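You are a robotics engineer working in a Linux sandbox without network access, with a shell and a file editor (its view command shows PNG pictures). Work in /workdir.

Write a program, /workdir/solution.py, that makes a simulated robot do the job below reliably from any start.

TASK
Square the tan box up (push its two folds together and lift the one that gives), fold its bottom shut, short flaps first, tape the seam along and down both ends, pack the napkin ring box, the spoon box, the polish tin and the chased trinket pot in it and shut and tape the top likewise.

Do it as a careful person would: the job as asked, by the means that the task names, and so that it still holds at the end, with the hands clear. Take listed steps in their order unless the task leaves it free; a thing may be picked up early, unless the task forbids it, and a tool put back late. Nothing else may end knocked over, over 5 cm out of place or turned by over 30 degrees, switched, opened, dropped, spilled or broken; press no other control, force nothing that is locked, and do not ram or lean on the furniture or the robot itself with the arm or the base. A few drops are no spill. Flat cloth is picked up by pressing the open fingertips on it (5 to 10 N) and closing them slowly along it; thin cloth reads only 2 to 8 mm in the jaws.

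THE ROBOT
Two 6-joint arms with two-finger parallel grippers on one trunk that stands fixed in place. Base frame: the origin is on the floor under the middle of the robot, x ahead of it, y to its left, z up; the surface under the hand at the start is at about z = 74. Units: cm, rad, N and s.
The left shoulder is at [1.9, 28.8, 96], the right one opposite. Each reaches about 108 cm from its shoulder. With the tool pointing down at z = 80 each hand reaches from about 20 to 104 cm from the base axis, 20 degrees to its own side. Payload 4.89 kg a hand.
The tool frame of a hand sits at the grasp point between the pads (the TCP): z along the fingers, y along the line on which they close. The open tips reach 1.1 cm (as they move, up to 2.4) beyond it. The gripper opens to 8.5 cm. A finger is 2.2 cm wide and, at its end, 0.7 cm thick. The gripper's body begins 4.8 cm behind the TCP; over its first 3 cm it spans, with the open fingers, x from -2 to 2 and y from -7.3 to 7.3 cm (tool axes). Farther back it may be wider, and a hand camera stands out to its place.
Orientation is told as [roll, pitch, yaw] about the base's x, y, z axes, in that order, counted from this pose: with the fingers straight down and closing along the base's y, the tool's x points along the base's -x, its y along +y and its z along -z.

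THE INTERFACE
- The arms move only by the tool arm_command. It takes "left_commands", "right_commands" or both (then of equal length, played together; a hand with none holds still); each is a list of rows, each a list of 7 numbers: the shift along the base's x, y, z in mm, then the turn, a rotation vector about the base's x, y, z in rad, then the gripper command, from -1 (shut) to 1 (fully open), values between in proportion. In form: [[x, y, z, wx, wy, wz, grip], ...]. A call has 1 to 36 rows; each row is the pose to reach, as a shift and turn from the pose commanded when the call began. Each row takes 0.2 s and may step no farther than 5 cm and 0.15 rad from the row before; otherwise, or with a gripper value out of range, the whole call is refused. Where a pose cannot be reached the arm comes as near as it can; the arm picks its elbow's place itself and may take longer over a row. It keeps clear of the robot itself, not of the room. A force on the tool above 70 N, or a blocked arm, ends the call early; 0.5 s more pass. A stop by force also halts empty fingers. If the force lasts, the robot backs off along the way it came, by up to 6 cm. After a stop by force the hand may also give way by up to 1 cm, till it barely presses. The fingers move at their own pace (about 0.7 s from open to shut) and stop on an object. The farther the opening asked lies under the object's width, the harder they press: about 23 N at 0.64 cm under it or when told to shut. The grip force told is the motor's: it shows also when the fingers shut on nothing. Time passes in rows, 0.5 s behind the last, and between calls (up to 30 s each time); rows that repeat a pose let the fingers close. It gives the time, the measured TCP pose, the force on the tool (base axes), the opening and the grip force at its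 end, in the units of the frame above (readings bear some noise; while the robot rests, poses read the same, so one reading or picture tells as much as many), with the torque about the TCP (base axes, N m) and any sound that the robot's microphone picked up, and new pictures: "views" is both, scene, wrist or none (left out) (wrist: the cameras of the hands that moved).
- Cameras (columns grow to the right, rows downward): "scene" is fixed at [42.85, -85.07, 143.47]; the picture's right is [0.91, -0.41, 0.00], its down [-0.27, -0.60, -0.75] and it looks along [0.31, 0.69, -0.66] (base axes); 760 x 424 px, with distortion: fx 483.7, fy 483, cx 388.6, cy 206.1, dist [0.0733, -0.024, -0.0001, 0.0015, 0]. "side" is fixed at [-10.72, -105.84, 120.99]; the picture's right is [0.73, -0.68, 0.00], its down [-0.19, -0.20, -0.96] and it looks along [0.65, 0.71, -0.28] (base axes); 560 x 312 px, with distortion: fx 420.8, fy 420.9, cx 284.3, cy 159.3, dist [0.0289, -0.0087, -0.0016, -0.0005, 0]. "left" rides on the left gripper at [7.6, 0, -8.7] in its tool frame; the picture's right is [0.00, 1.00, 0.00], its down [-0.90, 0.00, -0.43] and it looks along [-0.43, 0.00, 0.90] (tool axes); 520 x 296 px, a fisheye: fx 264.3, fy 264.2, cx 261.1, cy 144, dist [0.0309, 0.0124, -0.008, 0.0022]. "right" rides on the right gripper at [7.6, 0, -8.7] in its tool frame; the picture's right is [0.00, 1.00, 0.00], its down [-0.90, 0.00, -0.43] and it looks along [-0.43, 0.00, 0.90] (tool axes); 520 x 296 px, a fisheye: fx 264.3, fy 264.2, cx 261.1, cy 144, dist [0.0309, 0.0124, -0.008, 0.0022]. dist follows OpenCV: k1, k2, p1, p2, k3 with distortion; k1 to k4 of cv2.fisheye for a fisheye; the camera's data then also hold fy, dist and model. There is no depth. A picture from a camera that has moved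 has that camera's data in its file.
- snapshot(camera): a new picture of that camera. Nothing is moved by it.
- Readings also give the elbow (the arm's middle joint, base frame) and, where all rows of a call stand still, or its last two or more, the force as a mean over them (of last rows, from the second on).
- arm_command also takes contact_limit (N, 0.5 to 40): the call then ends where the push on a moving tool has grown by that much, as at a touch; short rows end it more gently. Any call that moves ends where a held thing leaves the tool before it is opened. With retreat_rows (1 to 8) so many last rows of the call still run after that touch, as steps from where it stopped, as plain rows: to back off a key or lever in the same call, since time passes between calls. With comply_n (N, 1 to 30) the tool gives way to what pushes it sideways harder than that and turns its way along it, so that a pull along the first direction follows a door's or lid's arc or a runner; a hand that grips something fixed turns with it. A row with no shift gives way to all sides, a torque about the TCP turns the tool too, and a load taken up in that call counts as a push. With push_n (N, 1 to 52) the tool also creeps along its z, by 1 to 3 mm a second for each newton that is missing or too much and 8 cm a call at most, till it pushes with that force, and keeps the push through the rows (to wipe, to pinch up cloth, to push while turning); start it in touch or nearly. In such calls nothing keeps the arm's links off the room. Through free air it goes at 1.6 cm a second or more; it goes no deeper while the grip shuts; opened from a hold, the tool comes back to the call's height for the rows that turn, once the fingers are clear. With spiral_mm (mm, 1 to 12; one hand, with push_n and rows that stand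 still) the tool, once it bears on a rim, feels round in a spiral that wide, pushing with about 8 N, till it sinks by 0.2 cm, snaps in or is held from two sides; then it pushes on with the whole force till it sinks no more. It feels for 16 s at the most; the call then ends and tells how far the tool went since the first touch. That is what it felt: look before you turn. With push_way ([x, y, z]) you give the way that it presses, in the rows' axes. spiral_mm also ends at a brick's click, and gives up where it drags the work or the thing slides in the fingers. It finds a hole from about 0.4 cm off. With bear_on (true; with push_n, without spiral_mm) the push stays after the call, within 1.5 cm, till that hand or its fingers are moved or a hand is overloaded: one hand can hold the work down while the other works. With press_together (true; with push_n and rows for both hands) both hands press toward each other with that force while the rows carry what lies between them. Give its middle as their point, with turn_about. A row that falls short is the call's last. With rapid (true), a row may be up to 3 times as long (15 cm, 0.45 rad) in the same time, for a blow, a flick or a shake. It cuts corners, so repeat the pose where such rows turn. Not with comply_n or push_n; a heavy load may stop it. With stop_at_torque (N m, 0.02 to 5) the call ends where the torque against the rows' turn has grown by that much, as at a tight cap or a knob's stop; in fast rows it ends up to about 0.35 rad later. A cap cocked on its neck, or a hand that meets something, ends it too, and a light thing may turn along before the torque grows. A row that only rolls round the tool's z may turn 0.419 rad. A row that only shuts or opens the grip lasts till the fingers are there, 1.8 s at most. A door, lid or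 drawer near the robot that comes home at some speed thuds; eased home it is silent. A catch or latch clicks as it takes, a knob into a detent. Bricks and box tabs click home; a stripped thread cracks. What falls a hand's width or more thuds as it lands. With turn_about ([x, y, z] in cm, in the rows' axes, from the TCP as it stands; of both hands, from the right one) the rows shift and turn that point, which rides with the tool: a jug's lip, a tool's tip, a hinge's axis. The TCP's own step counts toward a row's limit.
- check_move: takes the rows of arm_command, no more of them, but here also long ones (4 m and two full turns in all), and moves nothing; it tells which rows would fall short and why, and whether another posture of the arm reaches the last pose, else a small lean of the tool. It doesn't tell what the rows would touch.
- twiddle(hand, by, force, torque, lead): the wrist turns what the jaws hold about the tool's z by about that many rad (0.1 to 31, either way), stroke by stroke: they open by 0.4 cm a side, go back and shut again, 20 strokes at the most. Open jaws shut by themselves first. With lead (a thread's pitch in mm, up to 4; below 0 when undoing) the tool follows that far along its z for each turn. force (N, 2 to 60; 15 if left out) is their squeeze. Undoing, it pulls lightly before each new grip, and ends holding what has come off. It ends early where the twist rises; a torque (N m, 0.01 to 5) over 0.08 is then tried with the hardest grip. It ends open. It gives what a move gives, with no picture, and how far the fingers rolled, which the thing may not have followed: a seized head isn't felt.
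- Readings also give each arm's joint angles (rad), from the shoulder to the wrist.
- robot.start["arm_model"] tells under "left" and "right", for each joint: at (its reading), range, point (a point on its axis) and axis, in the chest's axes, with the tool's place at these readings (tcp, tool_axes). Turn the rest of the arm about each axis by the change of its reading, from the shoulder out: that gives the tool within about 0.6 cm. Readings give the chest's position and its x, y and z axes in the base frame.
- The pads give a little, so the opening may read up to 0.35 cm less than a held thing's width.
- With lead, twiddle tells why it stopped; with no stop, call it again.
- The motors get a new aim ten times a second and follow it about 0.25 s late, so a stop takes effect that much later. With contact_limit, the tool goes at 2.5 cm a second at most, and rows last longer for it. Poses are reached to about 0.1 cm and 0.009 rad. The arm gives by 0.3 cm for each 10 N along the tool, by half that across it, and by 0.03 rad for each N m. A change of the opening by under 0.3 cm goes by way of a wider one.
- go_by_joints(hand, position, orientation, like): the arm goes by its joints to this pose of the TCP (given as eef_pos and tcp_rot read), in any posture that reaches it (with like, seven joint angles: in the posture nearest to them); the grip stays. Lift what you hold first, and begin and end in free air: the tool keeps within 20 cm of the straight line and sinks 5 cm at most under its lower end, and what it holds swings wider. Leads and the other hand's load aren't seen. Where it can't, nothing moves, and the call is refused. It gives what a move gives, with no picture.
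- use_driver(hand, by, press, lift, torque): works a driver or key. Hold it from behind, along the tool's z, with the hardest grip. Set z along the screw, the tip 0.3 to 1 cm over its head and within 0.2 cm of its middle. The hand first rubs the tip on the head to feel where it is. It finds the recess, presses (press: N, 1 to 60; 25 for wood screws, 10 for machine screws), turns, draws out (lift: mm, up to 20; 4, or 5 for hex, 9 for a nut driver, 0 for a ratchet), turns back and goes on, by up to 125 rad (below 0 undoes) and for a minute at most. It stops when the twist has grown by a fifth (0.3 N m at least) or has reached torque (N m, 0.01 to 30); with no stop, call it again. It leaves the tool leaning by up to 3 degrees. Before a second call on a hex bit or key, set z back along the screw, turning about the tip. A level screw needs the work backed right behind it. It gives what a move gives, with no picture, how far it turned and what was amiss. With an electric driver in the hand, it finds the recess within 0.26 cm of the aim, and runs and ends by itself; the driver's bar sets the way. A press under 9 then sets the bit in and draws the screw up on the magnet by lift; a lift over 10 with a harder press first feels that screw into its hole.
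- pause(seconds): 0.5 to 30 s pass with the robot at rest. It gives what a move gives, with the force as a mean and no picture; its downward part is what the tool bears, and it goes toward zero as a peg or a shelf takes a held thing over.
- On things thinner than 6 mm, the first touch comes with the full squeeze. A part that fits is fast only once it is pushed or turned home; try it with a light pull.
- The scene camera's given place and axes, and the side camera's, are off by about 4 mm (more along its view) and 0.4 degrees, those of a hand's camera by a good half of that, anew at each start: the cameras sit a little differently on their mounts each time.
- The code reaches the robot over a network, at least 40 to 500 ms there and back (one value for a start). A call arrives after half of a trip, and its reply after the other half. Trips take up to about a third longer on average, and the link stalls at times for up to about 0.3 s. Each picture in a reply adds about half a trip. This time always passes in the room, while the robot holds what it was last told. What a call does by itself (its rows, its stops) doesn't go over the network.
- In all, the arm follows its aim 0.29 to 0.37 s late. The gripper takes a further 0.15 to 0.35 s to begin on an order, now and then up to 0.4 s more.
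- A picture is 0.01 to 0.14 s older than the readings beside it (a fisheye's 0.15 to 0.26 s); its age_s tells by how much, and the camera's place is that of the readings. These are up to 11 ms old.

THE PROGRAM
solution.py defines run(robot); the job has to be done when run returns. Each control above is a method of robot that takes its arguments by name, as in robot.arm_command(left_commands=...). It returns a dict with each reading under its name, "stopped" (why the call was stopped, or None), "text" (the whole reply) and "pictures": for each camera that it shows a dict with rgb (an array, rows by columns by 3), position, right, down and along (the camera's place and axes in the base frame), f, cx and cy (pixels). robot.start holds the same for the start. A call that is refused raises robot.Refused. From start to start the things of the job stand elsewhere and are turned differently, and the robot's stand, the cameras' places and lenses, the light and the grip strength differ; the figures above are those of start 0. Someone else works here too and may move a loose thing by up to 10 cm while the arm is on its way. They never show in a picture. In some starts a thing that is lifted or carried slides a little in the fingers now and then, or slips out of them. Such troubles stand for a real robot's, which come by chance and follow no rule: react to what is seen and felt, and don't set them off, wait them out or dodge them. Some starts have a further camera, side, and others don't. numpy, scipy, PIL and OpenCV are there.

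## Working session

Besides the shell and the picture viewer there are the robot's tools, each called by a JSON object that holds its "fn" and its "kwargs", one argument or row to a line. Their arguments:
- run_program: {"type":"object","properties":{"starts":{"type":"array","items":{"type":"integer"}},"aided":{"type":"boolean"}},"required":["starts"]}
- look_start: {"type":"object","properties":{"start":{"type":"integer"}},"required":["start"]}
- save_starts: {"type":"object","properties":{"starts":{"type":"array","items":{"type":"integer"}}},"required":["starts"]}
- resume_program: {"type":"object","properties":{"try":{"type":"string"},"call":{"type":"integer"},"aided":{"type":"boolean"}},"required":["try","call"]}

Start 0 reads:
time: 0.0
left_eef_pos: [65.66, 9.6, 97.72]
left_tcp_rot: [0.0, 0.0, 0.0]
left_wrist_force: [0.1, -0.1, -0.3]
left_ft_torque: [-0.01, 0.01, -0.01]
left_finger_gap: 8.51
left_grip_force: 0.0
left_joint angles: [0.298, 0.469, 0.0, 1.412, 1.881, 1.571, 0.298]
left_elbow: [24.11, 35.84, 133.75]
right_eef_pos: [64.69, -33.51, 100.71]
right_tcp_rot: [0.0, 0.0, 0.0]
right_wrist_force: [0.5, 0.3, -0.9]
right_ft_torque: [-0.04, 0.01, 0.03]
right_finger_gap: 8.52
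right_grip_force: 0.0
right_joint angles: [-0.084, 0.251, 0.0, 1.639, 1.89, 1.571, -0.084]
right_elbow: [16.39, -42.17, 137.16]
chest position: [0.01, 0.01, 96.0]
chest axes: [[1.0, 0.0, 0.0], [0.0, 1.0, 0.0], [0.0, 0.0, 1.0]]
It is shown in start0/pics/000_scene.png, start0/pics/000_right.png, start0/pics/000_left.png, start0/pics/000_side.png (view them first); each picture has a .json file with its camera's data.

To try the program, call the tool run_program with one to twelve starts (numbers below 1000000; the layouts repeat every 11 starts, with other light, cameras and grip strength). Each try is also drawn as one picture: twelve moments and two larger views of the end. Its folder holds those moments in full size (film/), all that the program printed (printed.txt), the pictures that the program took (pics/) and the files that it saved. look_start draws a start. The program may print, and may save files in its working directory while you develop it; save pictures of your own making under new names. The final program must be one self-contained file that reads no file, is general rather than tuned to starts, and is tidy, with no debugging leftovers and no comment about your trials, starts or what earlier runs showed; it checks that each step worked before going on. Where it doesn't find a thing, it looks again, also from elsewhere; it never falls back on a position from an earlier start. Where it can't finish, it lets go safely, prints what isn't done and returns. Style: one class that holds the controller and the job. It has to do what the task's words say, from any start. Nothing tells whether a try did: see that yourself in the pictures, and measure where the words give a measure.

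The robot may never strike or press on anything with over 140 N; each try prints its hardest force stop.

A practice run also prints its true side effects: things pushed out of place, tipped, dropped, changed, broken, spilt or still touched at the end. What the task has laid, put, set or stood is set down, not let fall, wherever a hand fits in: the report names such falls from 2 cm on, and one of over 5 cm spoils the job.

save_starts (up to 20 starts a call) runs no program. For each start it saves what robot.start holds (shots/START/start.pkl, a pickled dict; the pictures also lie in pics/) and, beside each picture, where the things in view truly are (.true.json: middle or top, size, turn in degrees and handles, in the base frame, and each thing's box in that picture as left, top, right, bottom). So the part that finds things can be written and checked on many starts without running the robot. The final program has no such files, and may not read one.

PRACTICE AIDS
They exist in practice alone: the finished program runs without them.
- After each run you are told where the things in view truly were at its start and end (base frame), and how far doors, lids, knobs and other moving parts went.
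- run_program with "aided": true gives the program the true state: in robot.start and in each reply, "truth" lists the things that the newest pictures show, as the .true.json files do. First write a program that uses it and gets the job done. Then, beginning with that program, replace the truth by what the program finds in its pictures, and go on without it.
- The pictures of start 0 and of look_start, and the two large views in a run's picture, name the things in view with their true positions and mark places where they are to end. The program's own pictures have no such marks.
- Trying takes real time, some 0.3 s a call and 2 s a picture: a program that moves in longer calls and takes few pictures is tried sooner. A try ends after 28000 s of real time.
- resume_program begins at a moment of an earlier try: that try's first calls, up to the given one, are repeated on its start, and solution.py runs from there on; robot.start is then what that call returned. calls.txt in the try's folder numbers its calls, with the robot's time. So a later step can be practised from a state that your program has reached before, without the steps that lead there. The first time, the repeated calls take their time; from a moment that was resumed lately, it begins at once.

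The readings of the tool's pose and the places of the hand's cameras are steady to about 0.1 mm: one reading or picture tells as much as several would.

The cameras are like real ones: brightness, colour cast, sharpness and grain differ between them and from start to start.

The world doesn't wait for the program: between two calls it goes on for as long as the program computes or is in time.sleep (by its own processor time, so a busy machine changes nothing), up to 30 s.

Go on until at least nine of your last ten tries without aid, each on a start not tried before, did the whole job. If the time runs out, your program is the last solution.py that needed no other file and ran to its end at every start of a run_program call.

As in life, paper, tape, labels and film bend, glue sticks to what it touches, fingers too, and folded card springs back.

```bash
cd /workdir; ls -laR . | head -50; cat start0/pics/*.json; nproc; free -g; python3 -c "import sys,cv2,scipy,numpy;print(sys.version,cv2.__version__,scipy.__version__,numpy.__version__)"; pip list 2>/dev/null
```

```text
.:
total 16
drwxr-xr-x  4 agent agent 4096 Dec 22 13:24 .
drwxr-xr-x 22 root  root  4096 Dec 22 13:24 ..
drwxr-xr-x  2 agent agent 4096 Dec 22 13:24 pics
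drwxr-xr-x  3 agent agent 4096 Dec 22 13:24 start0

./pics:
total 8
drwxr-xr-x 2 agent agent 4096 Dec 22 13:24 .
drwxr-xr-x 4 agent agent 4096 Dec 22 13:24 ..

./start0:
total 12
drwxr-xr-x 3 agent agent 4096 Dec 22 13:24 .
drwxr-xr-x 4 agent agent 4096 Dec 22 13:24 ..
drwxr-xr-x 2 agent agent 4096 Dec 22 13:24 pics

./start0/pics:
total 1044
drwxr-xr-x 2 agent agent   4096 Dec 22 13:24 .
drwxr-xr-x 3 agent agent   4096 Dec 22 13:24 ..
-rw-r--r-- 1 agent agent    267 Jan  1  1970 000_left.json
-rw-r--r-- 1 agent agent 199444 Jan  1  1970 000_left.png
-rw-r--r-- 1 agent agent    266 Jan  1  1970 000_right.json
-rw-r--r-- 1 agent agent 201454 Jan  1  1970 000_right.png
-rw-r--r-- 1 agent agent    274 Jan  1  1970 000_scene.json
-rw-r--r-- 1 agent agent 401037 Jan  1  1970 000_scene.png
-rw-r--r-- 1 agent agent    278 Jan  1  1970 000_side.json
-rw-r--r-- 1 agent agent 236747 Jan  1  1970 000_side.png
{"position": [58.14, 9.63, 106.44], "right": [0.0002, 1.0, -0.0021], "down": [0.9027, 0.0007, 0.4304], "along": [0.4304, -0.002, -0.9027], "f": 264.3, "cx": 261.1, "cy": 144.0, "fy": 264.2, "dist": [0.0309, 0.0124, -0.008, 0.0022], "model": "fisheye", "age_s": 0.177}{"position": [57.14, -33.57, 109.37], "right": [0.0002, 1.0, -0.0019], "down": [0.9029, 0.0006, 0.43], "along": [0.43, -0.0019, -0.9029], "f": 264.3, "cx": 261.1, "cy": 144.0, "fy": 264.2, "dist": [0.0309, 0.0124, -0.008, 0.0022], "model": "fisheye", "age_s": 0.176}{"position": [42.85, -85.07, 143.47], "right": [0.9114, -0.4114, 0.0], "down": [-0.2709, -0.6001, -0.7526], "along": [0.3097, 0.686, -0.6584], "f": 483.7, "cx": 388.6, "cy": 206.1, "fy": 483.0, "dist": [0.0733, -0.024, -0.0001, 0.0015, 0], "model": "radial", "age_s": 0.097}{"position": [-10.72, -105.84, 120.99], "right": [0.734, -0.6792, 0.0], "down": [-0.1886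, -0.2038, -0.9607], "along": [0.6524, 0.7051, -0.2777], "f": 420.8, "cx": 284.3, "cy": 159.3, "fy": 420.9, "dist": [0.0289, -0.0087, -0.0016, -0.0005, 0], "model": "radial", "age_s": 0.058}2
               total        used        free      shared  buff/cache   available
Mem:               3           0           3           0           0           3
Swap:              0           0           0
3.13.15 (main, Aug  5 2026, 12:25:43) [GCC 15.3.0] 4.12.0 1.16.1 2.3.5
```

View /workdir/start0/pics/000_scene.png

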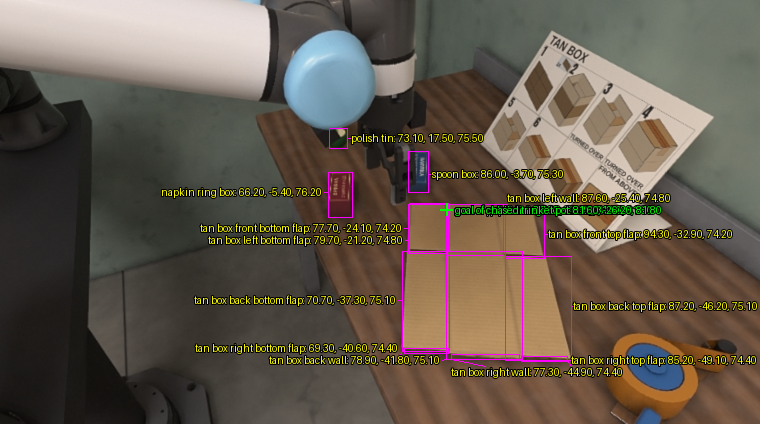

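View /workdir/start0/pics/000_right.png

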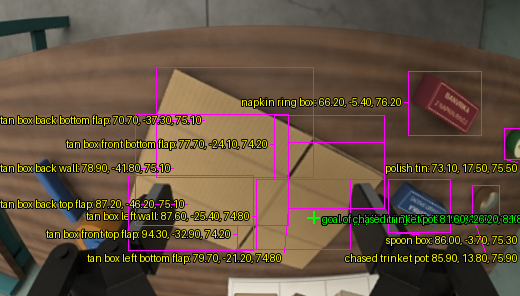

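View /workdir/start0/pics/000_left.png

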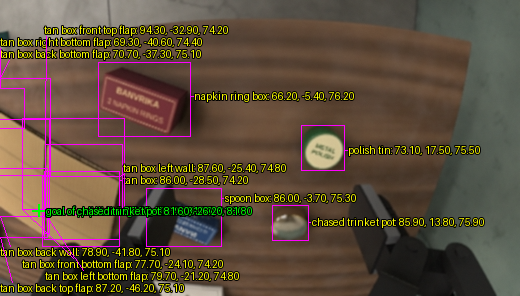

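View /workdir/start0/pics/000_side.png

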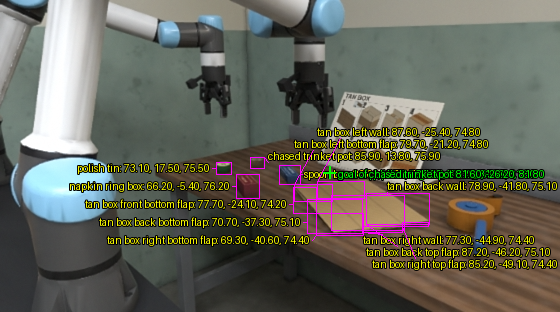

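{"fn": "save_starts", "kwargs": {
  "starts": [0,1,2,3,4,5,6,7,8,9,10,11,12,13,14,15,16,17,18,19]
}}

```text
shots/0: start.pkl, pics/000_scene.true.json, pics/000_right.true.json, pics/000_left.true.json, pics/000_side.true.json
shots/1: start.pkl, pics/000_scene.true.json, pics/000_right.true.json, pics/000_left.true.json, pics/000_side.true.json
shots/2: start.pkl, pics/000_scene.true.json, pics/000_right.true.json, pics/000_left.true.json, pics/000_side.true.json
shots/3: start.pkl, pics/000_scene.true.json, pics/000_right.true.json, pics/000_left.true.json, pics/000_side.true.json
shots/4: start.pkl, pics/000_scene.true.json, pics/000_right.true.json, pics/000_left.true.json, pics/000_side.true.json
shots/5: start.pkl, pics/000_scene.true.json, pics/000_right.true.json, pics/000_left.true.json, pics/000_side.true.json
shots/6: start.pkl, pics/000_scene.true.json, pics/000_right.true.json, pics/000_left.true.json, pics/000_side.true.json
shots/7: start.pkl, pics/000_scene.true.json, pics/000_right.true.json, pics/000_left.true.json, pics/000_side.true.json
shots/8: start.pkl, pics/000_scene.true.json, pics/000_right.true.json, pics/000_left.true.json, pics/000_side.true.json
shots/9: start.pkl, pics/000_scene.true.json, pics/000_right.true.json, pics/000_left.true.json, pics/000_side.true.json
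shots/10: start.pkl, pics/000_scene.true.json, pics/000_right.true.json, pics/000_left.true.json, pics/000_side.true.json
shots/11: start.pkl, pics/000_scene.true.json, pics/000_right.true.json, pics/000_left.true.json, pics/000_side.true.json
shots/12: start.pkl, pics/000_scene.true.json, pics/000_right.true.json, pics/000_left.true.json, pics/000_side.true.json
shots/13: start.pkl, pics/000_scene.true.json, pics/000_right.true.json, pics/000_left.true.json, pics/000_side.true.json
shots/14: start.pkl, pics/000_scene.true.json, pics/000_right.true.json, pics/000_left.true.json, pics/000_side.true.json
shots/15: start.pkl, pics/000_scene.true.json, pics/000_right.true.json, pics/000_left.true.json, pics/000_side.true.json
shots/16: start.pkl, pics/000_scene.true.json, pics/000_right.true.json, pics/000_left.true.json, pics/000_side.true.json
shots/17: start.pkl, pics/000_scene.true.json, pics/000_right.true.json, pics/000_left.true.json, pics/000_side.true.json
shots/18: start.pkl, pics/000_scene.true.json, pics/000_right.true.json, pics/000_left.true.json, pics/000_side.true.json
shots/19: start.pkl, pics/000_scene.true.json, pics/000_right.true.json, pics/000_left.true.json, pics/000_side.true.json
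```

```bash
cd /workdir; ls shots/0 shots/0/pics; cat shots/0/pics/000_scene.true.json; echo; cat shots/0/pics/000_side.true.json; python3 -c "
import pickle
d=pickle.load(open('shots/0/start.pkl','rb'))
for k,v in d.items():
    if k=='pictures':
        for c,p in v.items(): print(c,{a:(b if a!='rgb' else b.shape) for a,b in p.items()})
    else: print(k,v)
"
```

```text
shots/0:
pics
start.pkl

shots/0/pics:
000_left.json
000_left.png
000_left.true.json
000_right.json
000_right.png
000_right.true.json
000_scene.json
000_scene.png
000_scene.true.json
000_side.json
000_side.png
000_side.true.json
{"time_s": 0.0, "things": [{"name": "tan box", "centre": [86.0, -28.5, 74.2], "size": [22.0, 11.1, 0.4], "yaw": -118.0, "tilt": 0, "foot_top_z": [74.0, 74.3]}, {"name": "napkin ring box", "centre": [66.2, -5.4, 76.2], "size": [10.0, 4.8, 4.4], "yaw": 68.0, "tilt": 0, "foot_top_z": [74.0, 78.4], "box": [328, 172, 352, 217]}, {"name": "tan box inside", "top": [81.6, -26.2, 81.8], "size": [20.8, 13.8], "yaw": -118.0}, {"name": "spoon box", "centre": [86.0, -3.7, 75.3], "size": [12.5, 4.4, 2.6], "yaw": -119.0, "tilt": 0, "foot_top_z": [74.0, 76.6], "box": [408, 151, 428, 192]}, {"name": "polish tin", "centre": [73.1, 17.5, 75.5], "size": [5.4, 5.4, 3.0], "yaw": 70.0, "tilt": 0, "foot_top_z": [74.0, 77.0], "box": [329, 128, 347, 148]}, {"name": "chased trinket pot", "centre": [85.9, 13.8, 75.9], "size": [5.4, 5.4, 3.8], "yaw": -24.0, "tilt": 0, "foot_top_z": [74.0, 77.8]}, {"name": "tan box back bottom flap", "centre": [70.7, -37.3, 75.1], "handles": [[66.3, -39.1, 75.1]], "moves": "turns", "axis": [-0.47, -0.88, 0.0], "pivot": [74.0, -39.1, 75.1], "now": 0.0, "shut_open": [90.0, 0.0], "box": [402, 251, 449, 351]}, {"name": "tan box right bottom flap", "centre": [69.3, -40.6, 74.4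], "handles": [[67.8, -37.1, 74.4]], "moves": "turns", "axis": [0.47, 0.88, -0.03], "pivot": [72.7, -42.4, 74.4], "now": -0.0, "shut_open": [90.0, 0.0], "box": [404, 348, 448, 353]}, {"name": "tan box back wall", "centre": [78.9, -41.8, 75.1], "moves": "turns", "axis": [-0.88, 0.47, 0.0], "pivot": [73.8, -51.5, 74.9], "now": 178.0, "shut_open": [90.0, 0.0], "box": [446, 251, 522, 359]}, {"name": "tan box front bottom flap", "centre": [77.7, -24.1, 74.2], "handles": [[76.8, -19.6, 74.2]], "moves": "turns", "axis": [0.47, 0.88, 0.0], "pivot": [81.1, -25.9, 74.2], "now": 0.0, "shut_open": [90.0, 0.0], "box": [408, 204, 446, 253]}, {"name": "tan box right wall", "centre": [77.3, -44.9, 74.4], "moves": "turns", "axis": [-0.88, 0.47, 0.0], "pivot": [80.8, -38.2, 74.3], "now": 2.0, "shut_open": [90.0, 0.0], "box": [451, 354, 519, 359]}, {"name": "tan box left bottom flap", "centre": [79.7, -21.2, 74.8], "handles": [[75.9, -21.9, 74.9]], "moves": "turns", "axis": [-0.47, -0.88, 0.03], "pivot": [83.1, -23.0, 74.8], "now": 0.0, "shut_open": [90.0, 0.0], "box": [409, 203, 448, 251]}, {"name": "tan box left wall", "centre": [87.6, -25.4, 74.8], "moves": "turns", "axis": [-0.88, 0.47, 0.0], "pivot": [84.1, -32.1, 74.9], "now": 2.0, "shut_open": [90.0, 0.0], "box": [446, 204, 503, 255]}, {"name": "tan box back top flap", "centre": [87.2, -46.2, 75.1], "handles": [[89.8, -47.6, 75.1]], "moves": "turns", "axis": [0.47, 0.88, 0.0], "pivot": [83.8, -44.4, 75.1], "now": 0.0, "shut_open": [90.0, 0.0], "box": [505, 256, 571, 360]}, {"name": "tan box right top flap", "centre": [85.2, -49.1, 74.4], "handles": [[87.8, -50.5, 74.4]], "moves": "turns", "axis": [-0.47, -0.88, 0.03], "pivot": [81.8, -47.3, 74.4], "now": -0.0, "shut_open": [90.0, 0.0], "box": [521, 356, 567, 361]}, {"name": "tan box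 front top flap", "centre": [94.3, -32.9, 74.2], "handles": [[96.9, -34.3, 74.2]], "moves": "turns", "axis": [-0.47, -0.88, 0.0], "pivot": [90.9, -31.1, 74.2], "now": 0.0, "shut_open": [90.0, 0.0], "box": [505, 209, 544, 258]}]}
{"time_s": 0.0, "things": [{"name": "tan box", "centre": [86.0, -28.5, 74.2], "size": [22.0, 11.1, 0.4], "yaw": -118.0, "tilt": 0, "foot_top_z": [74.0, 74.3]}, {"name": "napkin ring box", "centre": [66.2, -5.4, 76.2], "size": [10.0, 4.8, 4.4], "yaw": 68.0, "tilt": 0, "foot_top_z": [74.0, 78.4], "box": [236, 174, 259, 198]}, {"name": "tan box inside", "top": [81.6, -26.2, 81.8], "size": [20.8, 13.8], "yaw": -118.0}, {"name": "spoon box", "centre": [86.0, -3.7, 75.3], "size": [12.5, 4.4, 2.6], "yaw": -119.0, "tilt": 0, "foot_top_z": [74.0, 76.6], "box": [279, 165, 300, 184]}, {"name": "polish tin", "centre": [73.1, 17.5, 75.5], "size": [5.4, 5.4, 3.0], "yaw": 70.0, "tilt": 0, "foot_top_z": [74.0, 77.0], "box": [216, 162, 231, 174]}, {"name": "chased trinket pot", "centre": [85.9, 13.8, 75.9], "size": [5.4, 5.4, 3.8], "yaw": -24.0, "tilt": 0, "foot_top_z": [74.0, 77.8], "box": [250, 157, 264, 168]}, {"name": "tan box back bottom flap", "centre": [70.7, -37.3, 75.1], "handles": [[66.3, -39.1, 75.1]], "moves": "turns", "axis": [-0.47, -0.88, 0.0], "pivot": [74.0, -39.1, 75.1], "now": 0.0, "shut_open": [90.0, 0.0], "box": [307, 199, 362, 233]}, {"name": "tan box right bottom flap", "centre": [69.3, -40.6, 74.4], "handles": [[67.8, -37.1, 74.4]], "moves": "turns", "axis": [0.47, 0.88, -0.03], "pivot": [72.7, -42.4, 74.4], "now": -0.0, "shut_open": [90.0, 0.0], "box": [316, 213, 363, 235]}, {"name": "tan box back wall", "centre": [78.9, -41.8, 75.1], "moves": "turns", "axis": [-0.88, 0.47, 0.0], "pivot": [73.8, -51.5, 74.9], "now": 178.0, "shut_open": [90.0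, 0.0], "box": [331, 195, 404, 230]}, {"name": "tan box front bottom flap", "centre": [77.7, -24.1, 74.2], "handles": [[76.8, -19.6, 74.2]], "moves": "turns", "axis": [0.47, 0.88, 0.0], "pivot": [81.1, -25.9, 74.2], "now": 0.0, "shut_open": [90.0, 0.0], "box": [293, 187, 316, 213]}, {"name": "tan box right wall", "centre": [77.3, -44.9, 74.4], "moves": "turns", "axis": [-0.88, 0.47, 0.0], "pivot": [80.8, -38.2, 74.3], "now": 2.0, "shut_open": [90.0, 0.0], "box": [363, 226, 402, 232]}, {"name": "tan box left bottom flap", "centre": [79.7, -21.2, 74.8], "handles": [[75.9, -21.9, 74.9]], "moves": "turns", "axis": [-0.47, -0.88, 0.03], "pivot": [83.1, -23.0, 74.8], "now": 0.0, "shut_open": [90.0, 0.0], "box": [294, 184, 332, 201]}, {"name": "tan box left wall", "centre": [87.6, -25.4, 74.8], "moves": "turns", "axis": [-0.88, 0.47, 0.0], "pivot": [84.1, -32.1, 74.9], "now": 2.0, "shut_open": [90.0, 0.0], "box": [317, 181, 364, 198]}, {"name": "tan box back top flap", "centre": [87.2, -46.2, 75.1], "handles": [[89.8, -47.6, 75.1]], "moves": "turns", "axis": [0.47, 0.88, 0.0], "pivot": [83.8, -44.4, 75.1], "now": 0.0, "shut_open": [90.0, 0.0], "box": [366, 193, 429, 224]}, {"name": "tan box right top flap", "centre": [85.2, -49.1, 74.4], "handles": [[87.8, -50.5, 74.4]], "moves": "turns", "axis": [-0.47, -0.88, 0.03], "pivot": [81.8, -47.3, 74.4], "now": -0.0, "shut_open": [90.0, 0.0], "box": [402, 222, 428, 226]}, {"name": "tan box front top flap", "centre": [94.3, -32.9, 74.2], "handles": [[96.9, -34.3, 74.2]], "moves": "turns", "axis": [-0.47, -0.88, 0.0], "pivot": [90.9, -31.1, 74.2], "now": 0.0, "shut_open": [90.0, 0.0]}]}stopped None
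text time: 0.0
left_eef_pos: [65.66, 9.6, 97.72]
left_tcp_rot: [0.0, 0.0, 0.0]
left_wrist_force: [0.1, -0.1, -0.3]
left_ft_torque: [-0.01, 0.01, -0.01]
left_finger_gap: 8.51
left_grip_force: 0.0
left_joint angles: [0.298, 0.469, 0.0, 1.412, 1.881, 1.571, 0.298]
left_elbow: [24.11, 35.84, 133.75]
right_eef_pos: [64.69, -33.51, 100.71]
right_tcp_rot: [0.0, 0.0, 0.0]
right_wrist_force: [0.5, 0.3, -0.9]
right_ft_torque: [-0.04, 0.01, 0.03]
right_finger_gap: 8.52
right_grip_force: 0.0
right_joint angles: [-0.084, 0.251, 0.0, 1.639, 1.89, 1.571, -0.084]
right_elbow: [16.39, -42.17, 137.16]
chest position: [0.01, 0.01, 96.0]
chest axes: [[1.0, 0.0, 0.0], [0.0, 1.0, 0.0], [0.0, 0.0, 1.0]]
time 0.0
left_eef_pos [65.66, 9.6, 97.72]
left_tcp_rot [0.0, 0.0, 0.0]
left_wrist_force [0.1, -0.1, -0.3]
left_ft_torque [-0.01, 0.01, -0.01]
left_finger_gap 8.51
left_grip_force 0.0
left_joint angles [0.298, 0.469, 0.0, 1.412, 1.881, 1.571, 0.298]
left_elbow [24.11, 35.84, 133.75]
right_eef_pos [64.69, -33.51, 100.71]
right_tcp_rot [0.0, 0.0, 0.0]
right_wrist_force [0.5, 0.3, -0.9]
right_ft_torque [-0.04, 0.01, 0.03]
right_finger_gap 8.52
right_grip_force 0.0
right_joint angles [-0.084, 0.251, 0.0, 1.639, 1.89, 1.571, -0.084]
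right_elbow [16.39, -42.17, 137.16]
chest position [0.01, 0.01, 96.0]
chest axes [[1.0, 0.0, 0.0], [0.0, 1.0, 0.0], [0.0, 0.0, 1.0]]
scene {'position': array([ 42.85, -85.07, 143.47]), 'right': array([ 0.9114, -0.4114,  0.    ]), 'down': array([-0.2709, -0.6001, -0.7526]), 'along': array([ 0.3097,  0.686 , -0.6584]), 'f': 483.7, 'cx': 388.6, 'cy': 206.1, 'fy': 483.0, 'dist': array([ 0.0733, -0.024 , -0.0001,  0.0015,  0.    ]), 'model': 'radial', 'age_s': 0.097, 'rgb': (424, 760, 3)}
right {'position': array([ 57.14, -33.57, 109.37]), 'right': array([ 2.0e-04,  1.0e+00, -1.9e-03]), 'down': array([9.029e-01, 6.000e-04, 4.300e-01]), 'along': array([ 0.43  , -0.0019, -0.9029]), 'f': 264.3, 'cx': 261.1, 'cy': 144.0, 'fy': 264.2, 'dist': array([ 0.0309,  0.0124, -0.008 ,  0.0022]), 'model': 'fisheye', 'age_s': 0.176, 'rgb': (296, 520, 3)}
left {'position': array([ 58.14,   9.63, 106.44]), 'right': array([ 2.0e-04,  1.0e+00, -2.1e-03]), 'down': array([9.027e-01, 7.000e-04, 4.304e-01]), 'along': array([ 0.4304, -0.002 , -0.9027]), 'f': 264.3, 'cx': 261.1, 'cy': 144.0, 'fy': 264.2, 'dist': array([ 0.0309,  0.0124, -0.008 ,  0.0022]), 'model': 'fisheye', 'age_s': 0.177, 'rgb': (296, 520, 3)}
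side {'position': array([ -10.72, -105.84,  120.99]), 'right': array([ 0.734 , -0.6792,  0.    ]), 'down': array([-0.1886, -0.2038, -0.9607]), 'along': array([ 0.6524,  0.7051, -0.2777]), 'f': 420.8, 'cx': 284.3, 'cy': 159.3, 'fy': 420.9, 'dist': array([ 0.0289, -0.0087, -0.0016, -0.0005,  0.    ]), 'model': 'radial', 'age_s': 0.058, 'rgb': (312, 560, 3)}
arm_model {'left': {'at': [0.29863, 0.46897, 0.0, 1.41232, 1.88146, 1.57062, 0.29863], 'range': [[-2.96706, 2.96706], [-1.65806, 1.95477], [0.0, 0.0], [0.03491, 2.86234], [-1.15192, 4.76475], [-2.96706, 2.96706], [-3.05433, 3.05433]], 'point': [[6.0, 42.0, 0.0], [1.94, 28.81, 0.0], [1.94, 28.81, 0.0], [24.15, 35.68, 37.91], [59.82, 24.7, 25.94], [56.09, 12.56, 25.94], [65.65, 9.62, 15.94]], 'axis': [[0.0, 0.0, -1.0], [0.2942, 0.9557, 0.0], [0.0, 0.0, 0.0], [0.2942, 0.9557, 0.0], [-0.2942, -0.9557, 0.0], [0.9557, -0.2942, 0.0002], [-0.0001, 0.0003, 1.0]], 'slides': [False, False, False, False, False, False, False], 'tcp': [65.65, 9.61, 1.73], 'tool_axes': [[-1.0, 0.0, -0.0001], [0.0, 1.0, -0.0003], [0.0001, -0.0003, -1.0]]}, 'right': {'at': [-0.08447, 0.25063, 0.0, 1.63869, 1.88932, 1.57097, -0.08447], 'range': [[-2.96706, 2.96706], [-1.65806, 1.95477], [0.0, 0.0], [0.03491, 2.86234], [-1.15192, 4.76475], [-2.96706, 2.96706], [-3.05433, 3.05433]], 'point': [[6.0, -42.0, 0.0], [7.16, -28.25, 0.0], [7.16, -28.25, 0.0], [16.56, -42.19, 41.17], [53.66, -45.33, 28.9], [54.73, -32.68, 28.9], [64.69, -33.52, 18.9]], 'axis': [[0.0, 0.0, 1.0], [0.0843, 0.9964, 0.0], [0.0, 0.0, 0.0], [0.0843, 0.9964, 0.0], [-0.0843, -0.9964, 0.0], [-0.9964, 0.0843, -0.0001], [0.0, -0.0002, -1.0]], 'slides': [False, False, False, False, False, False, False], 'tcp': [64.69, -33.52, 4.69], 'tool_axes': [[-1.0, 0.0, 0.0], [0.0, 1.0, -0.0002], [0.0, -0.0002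, -1.0]]}}
```

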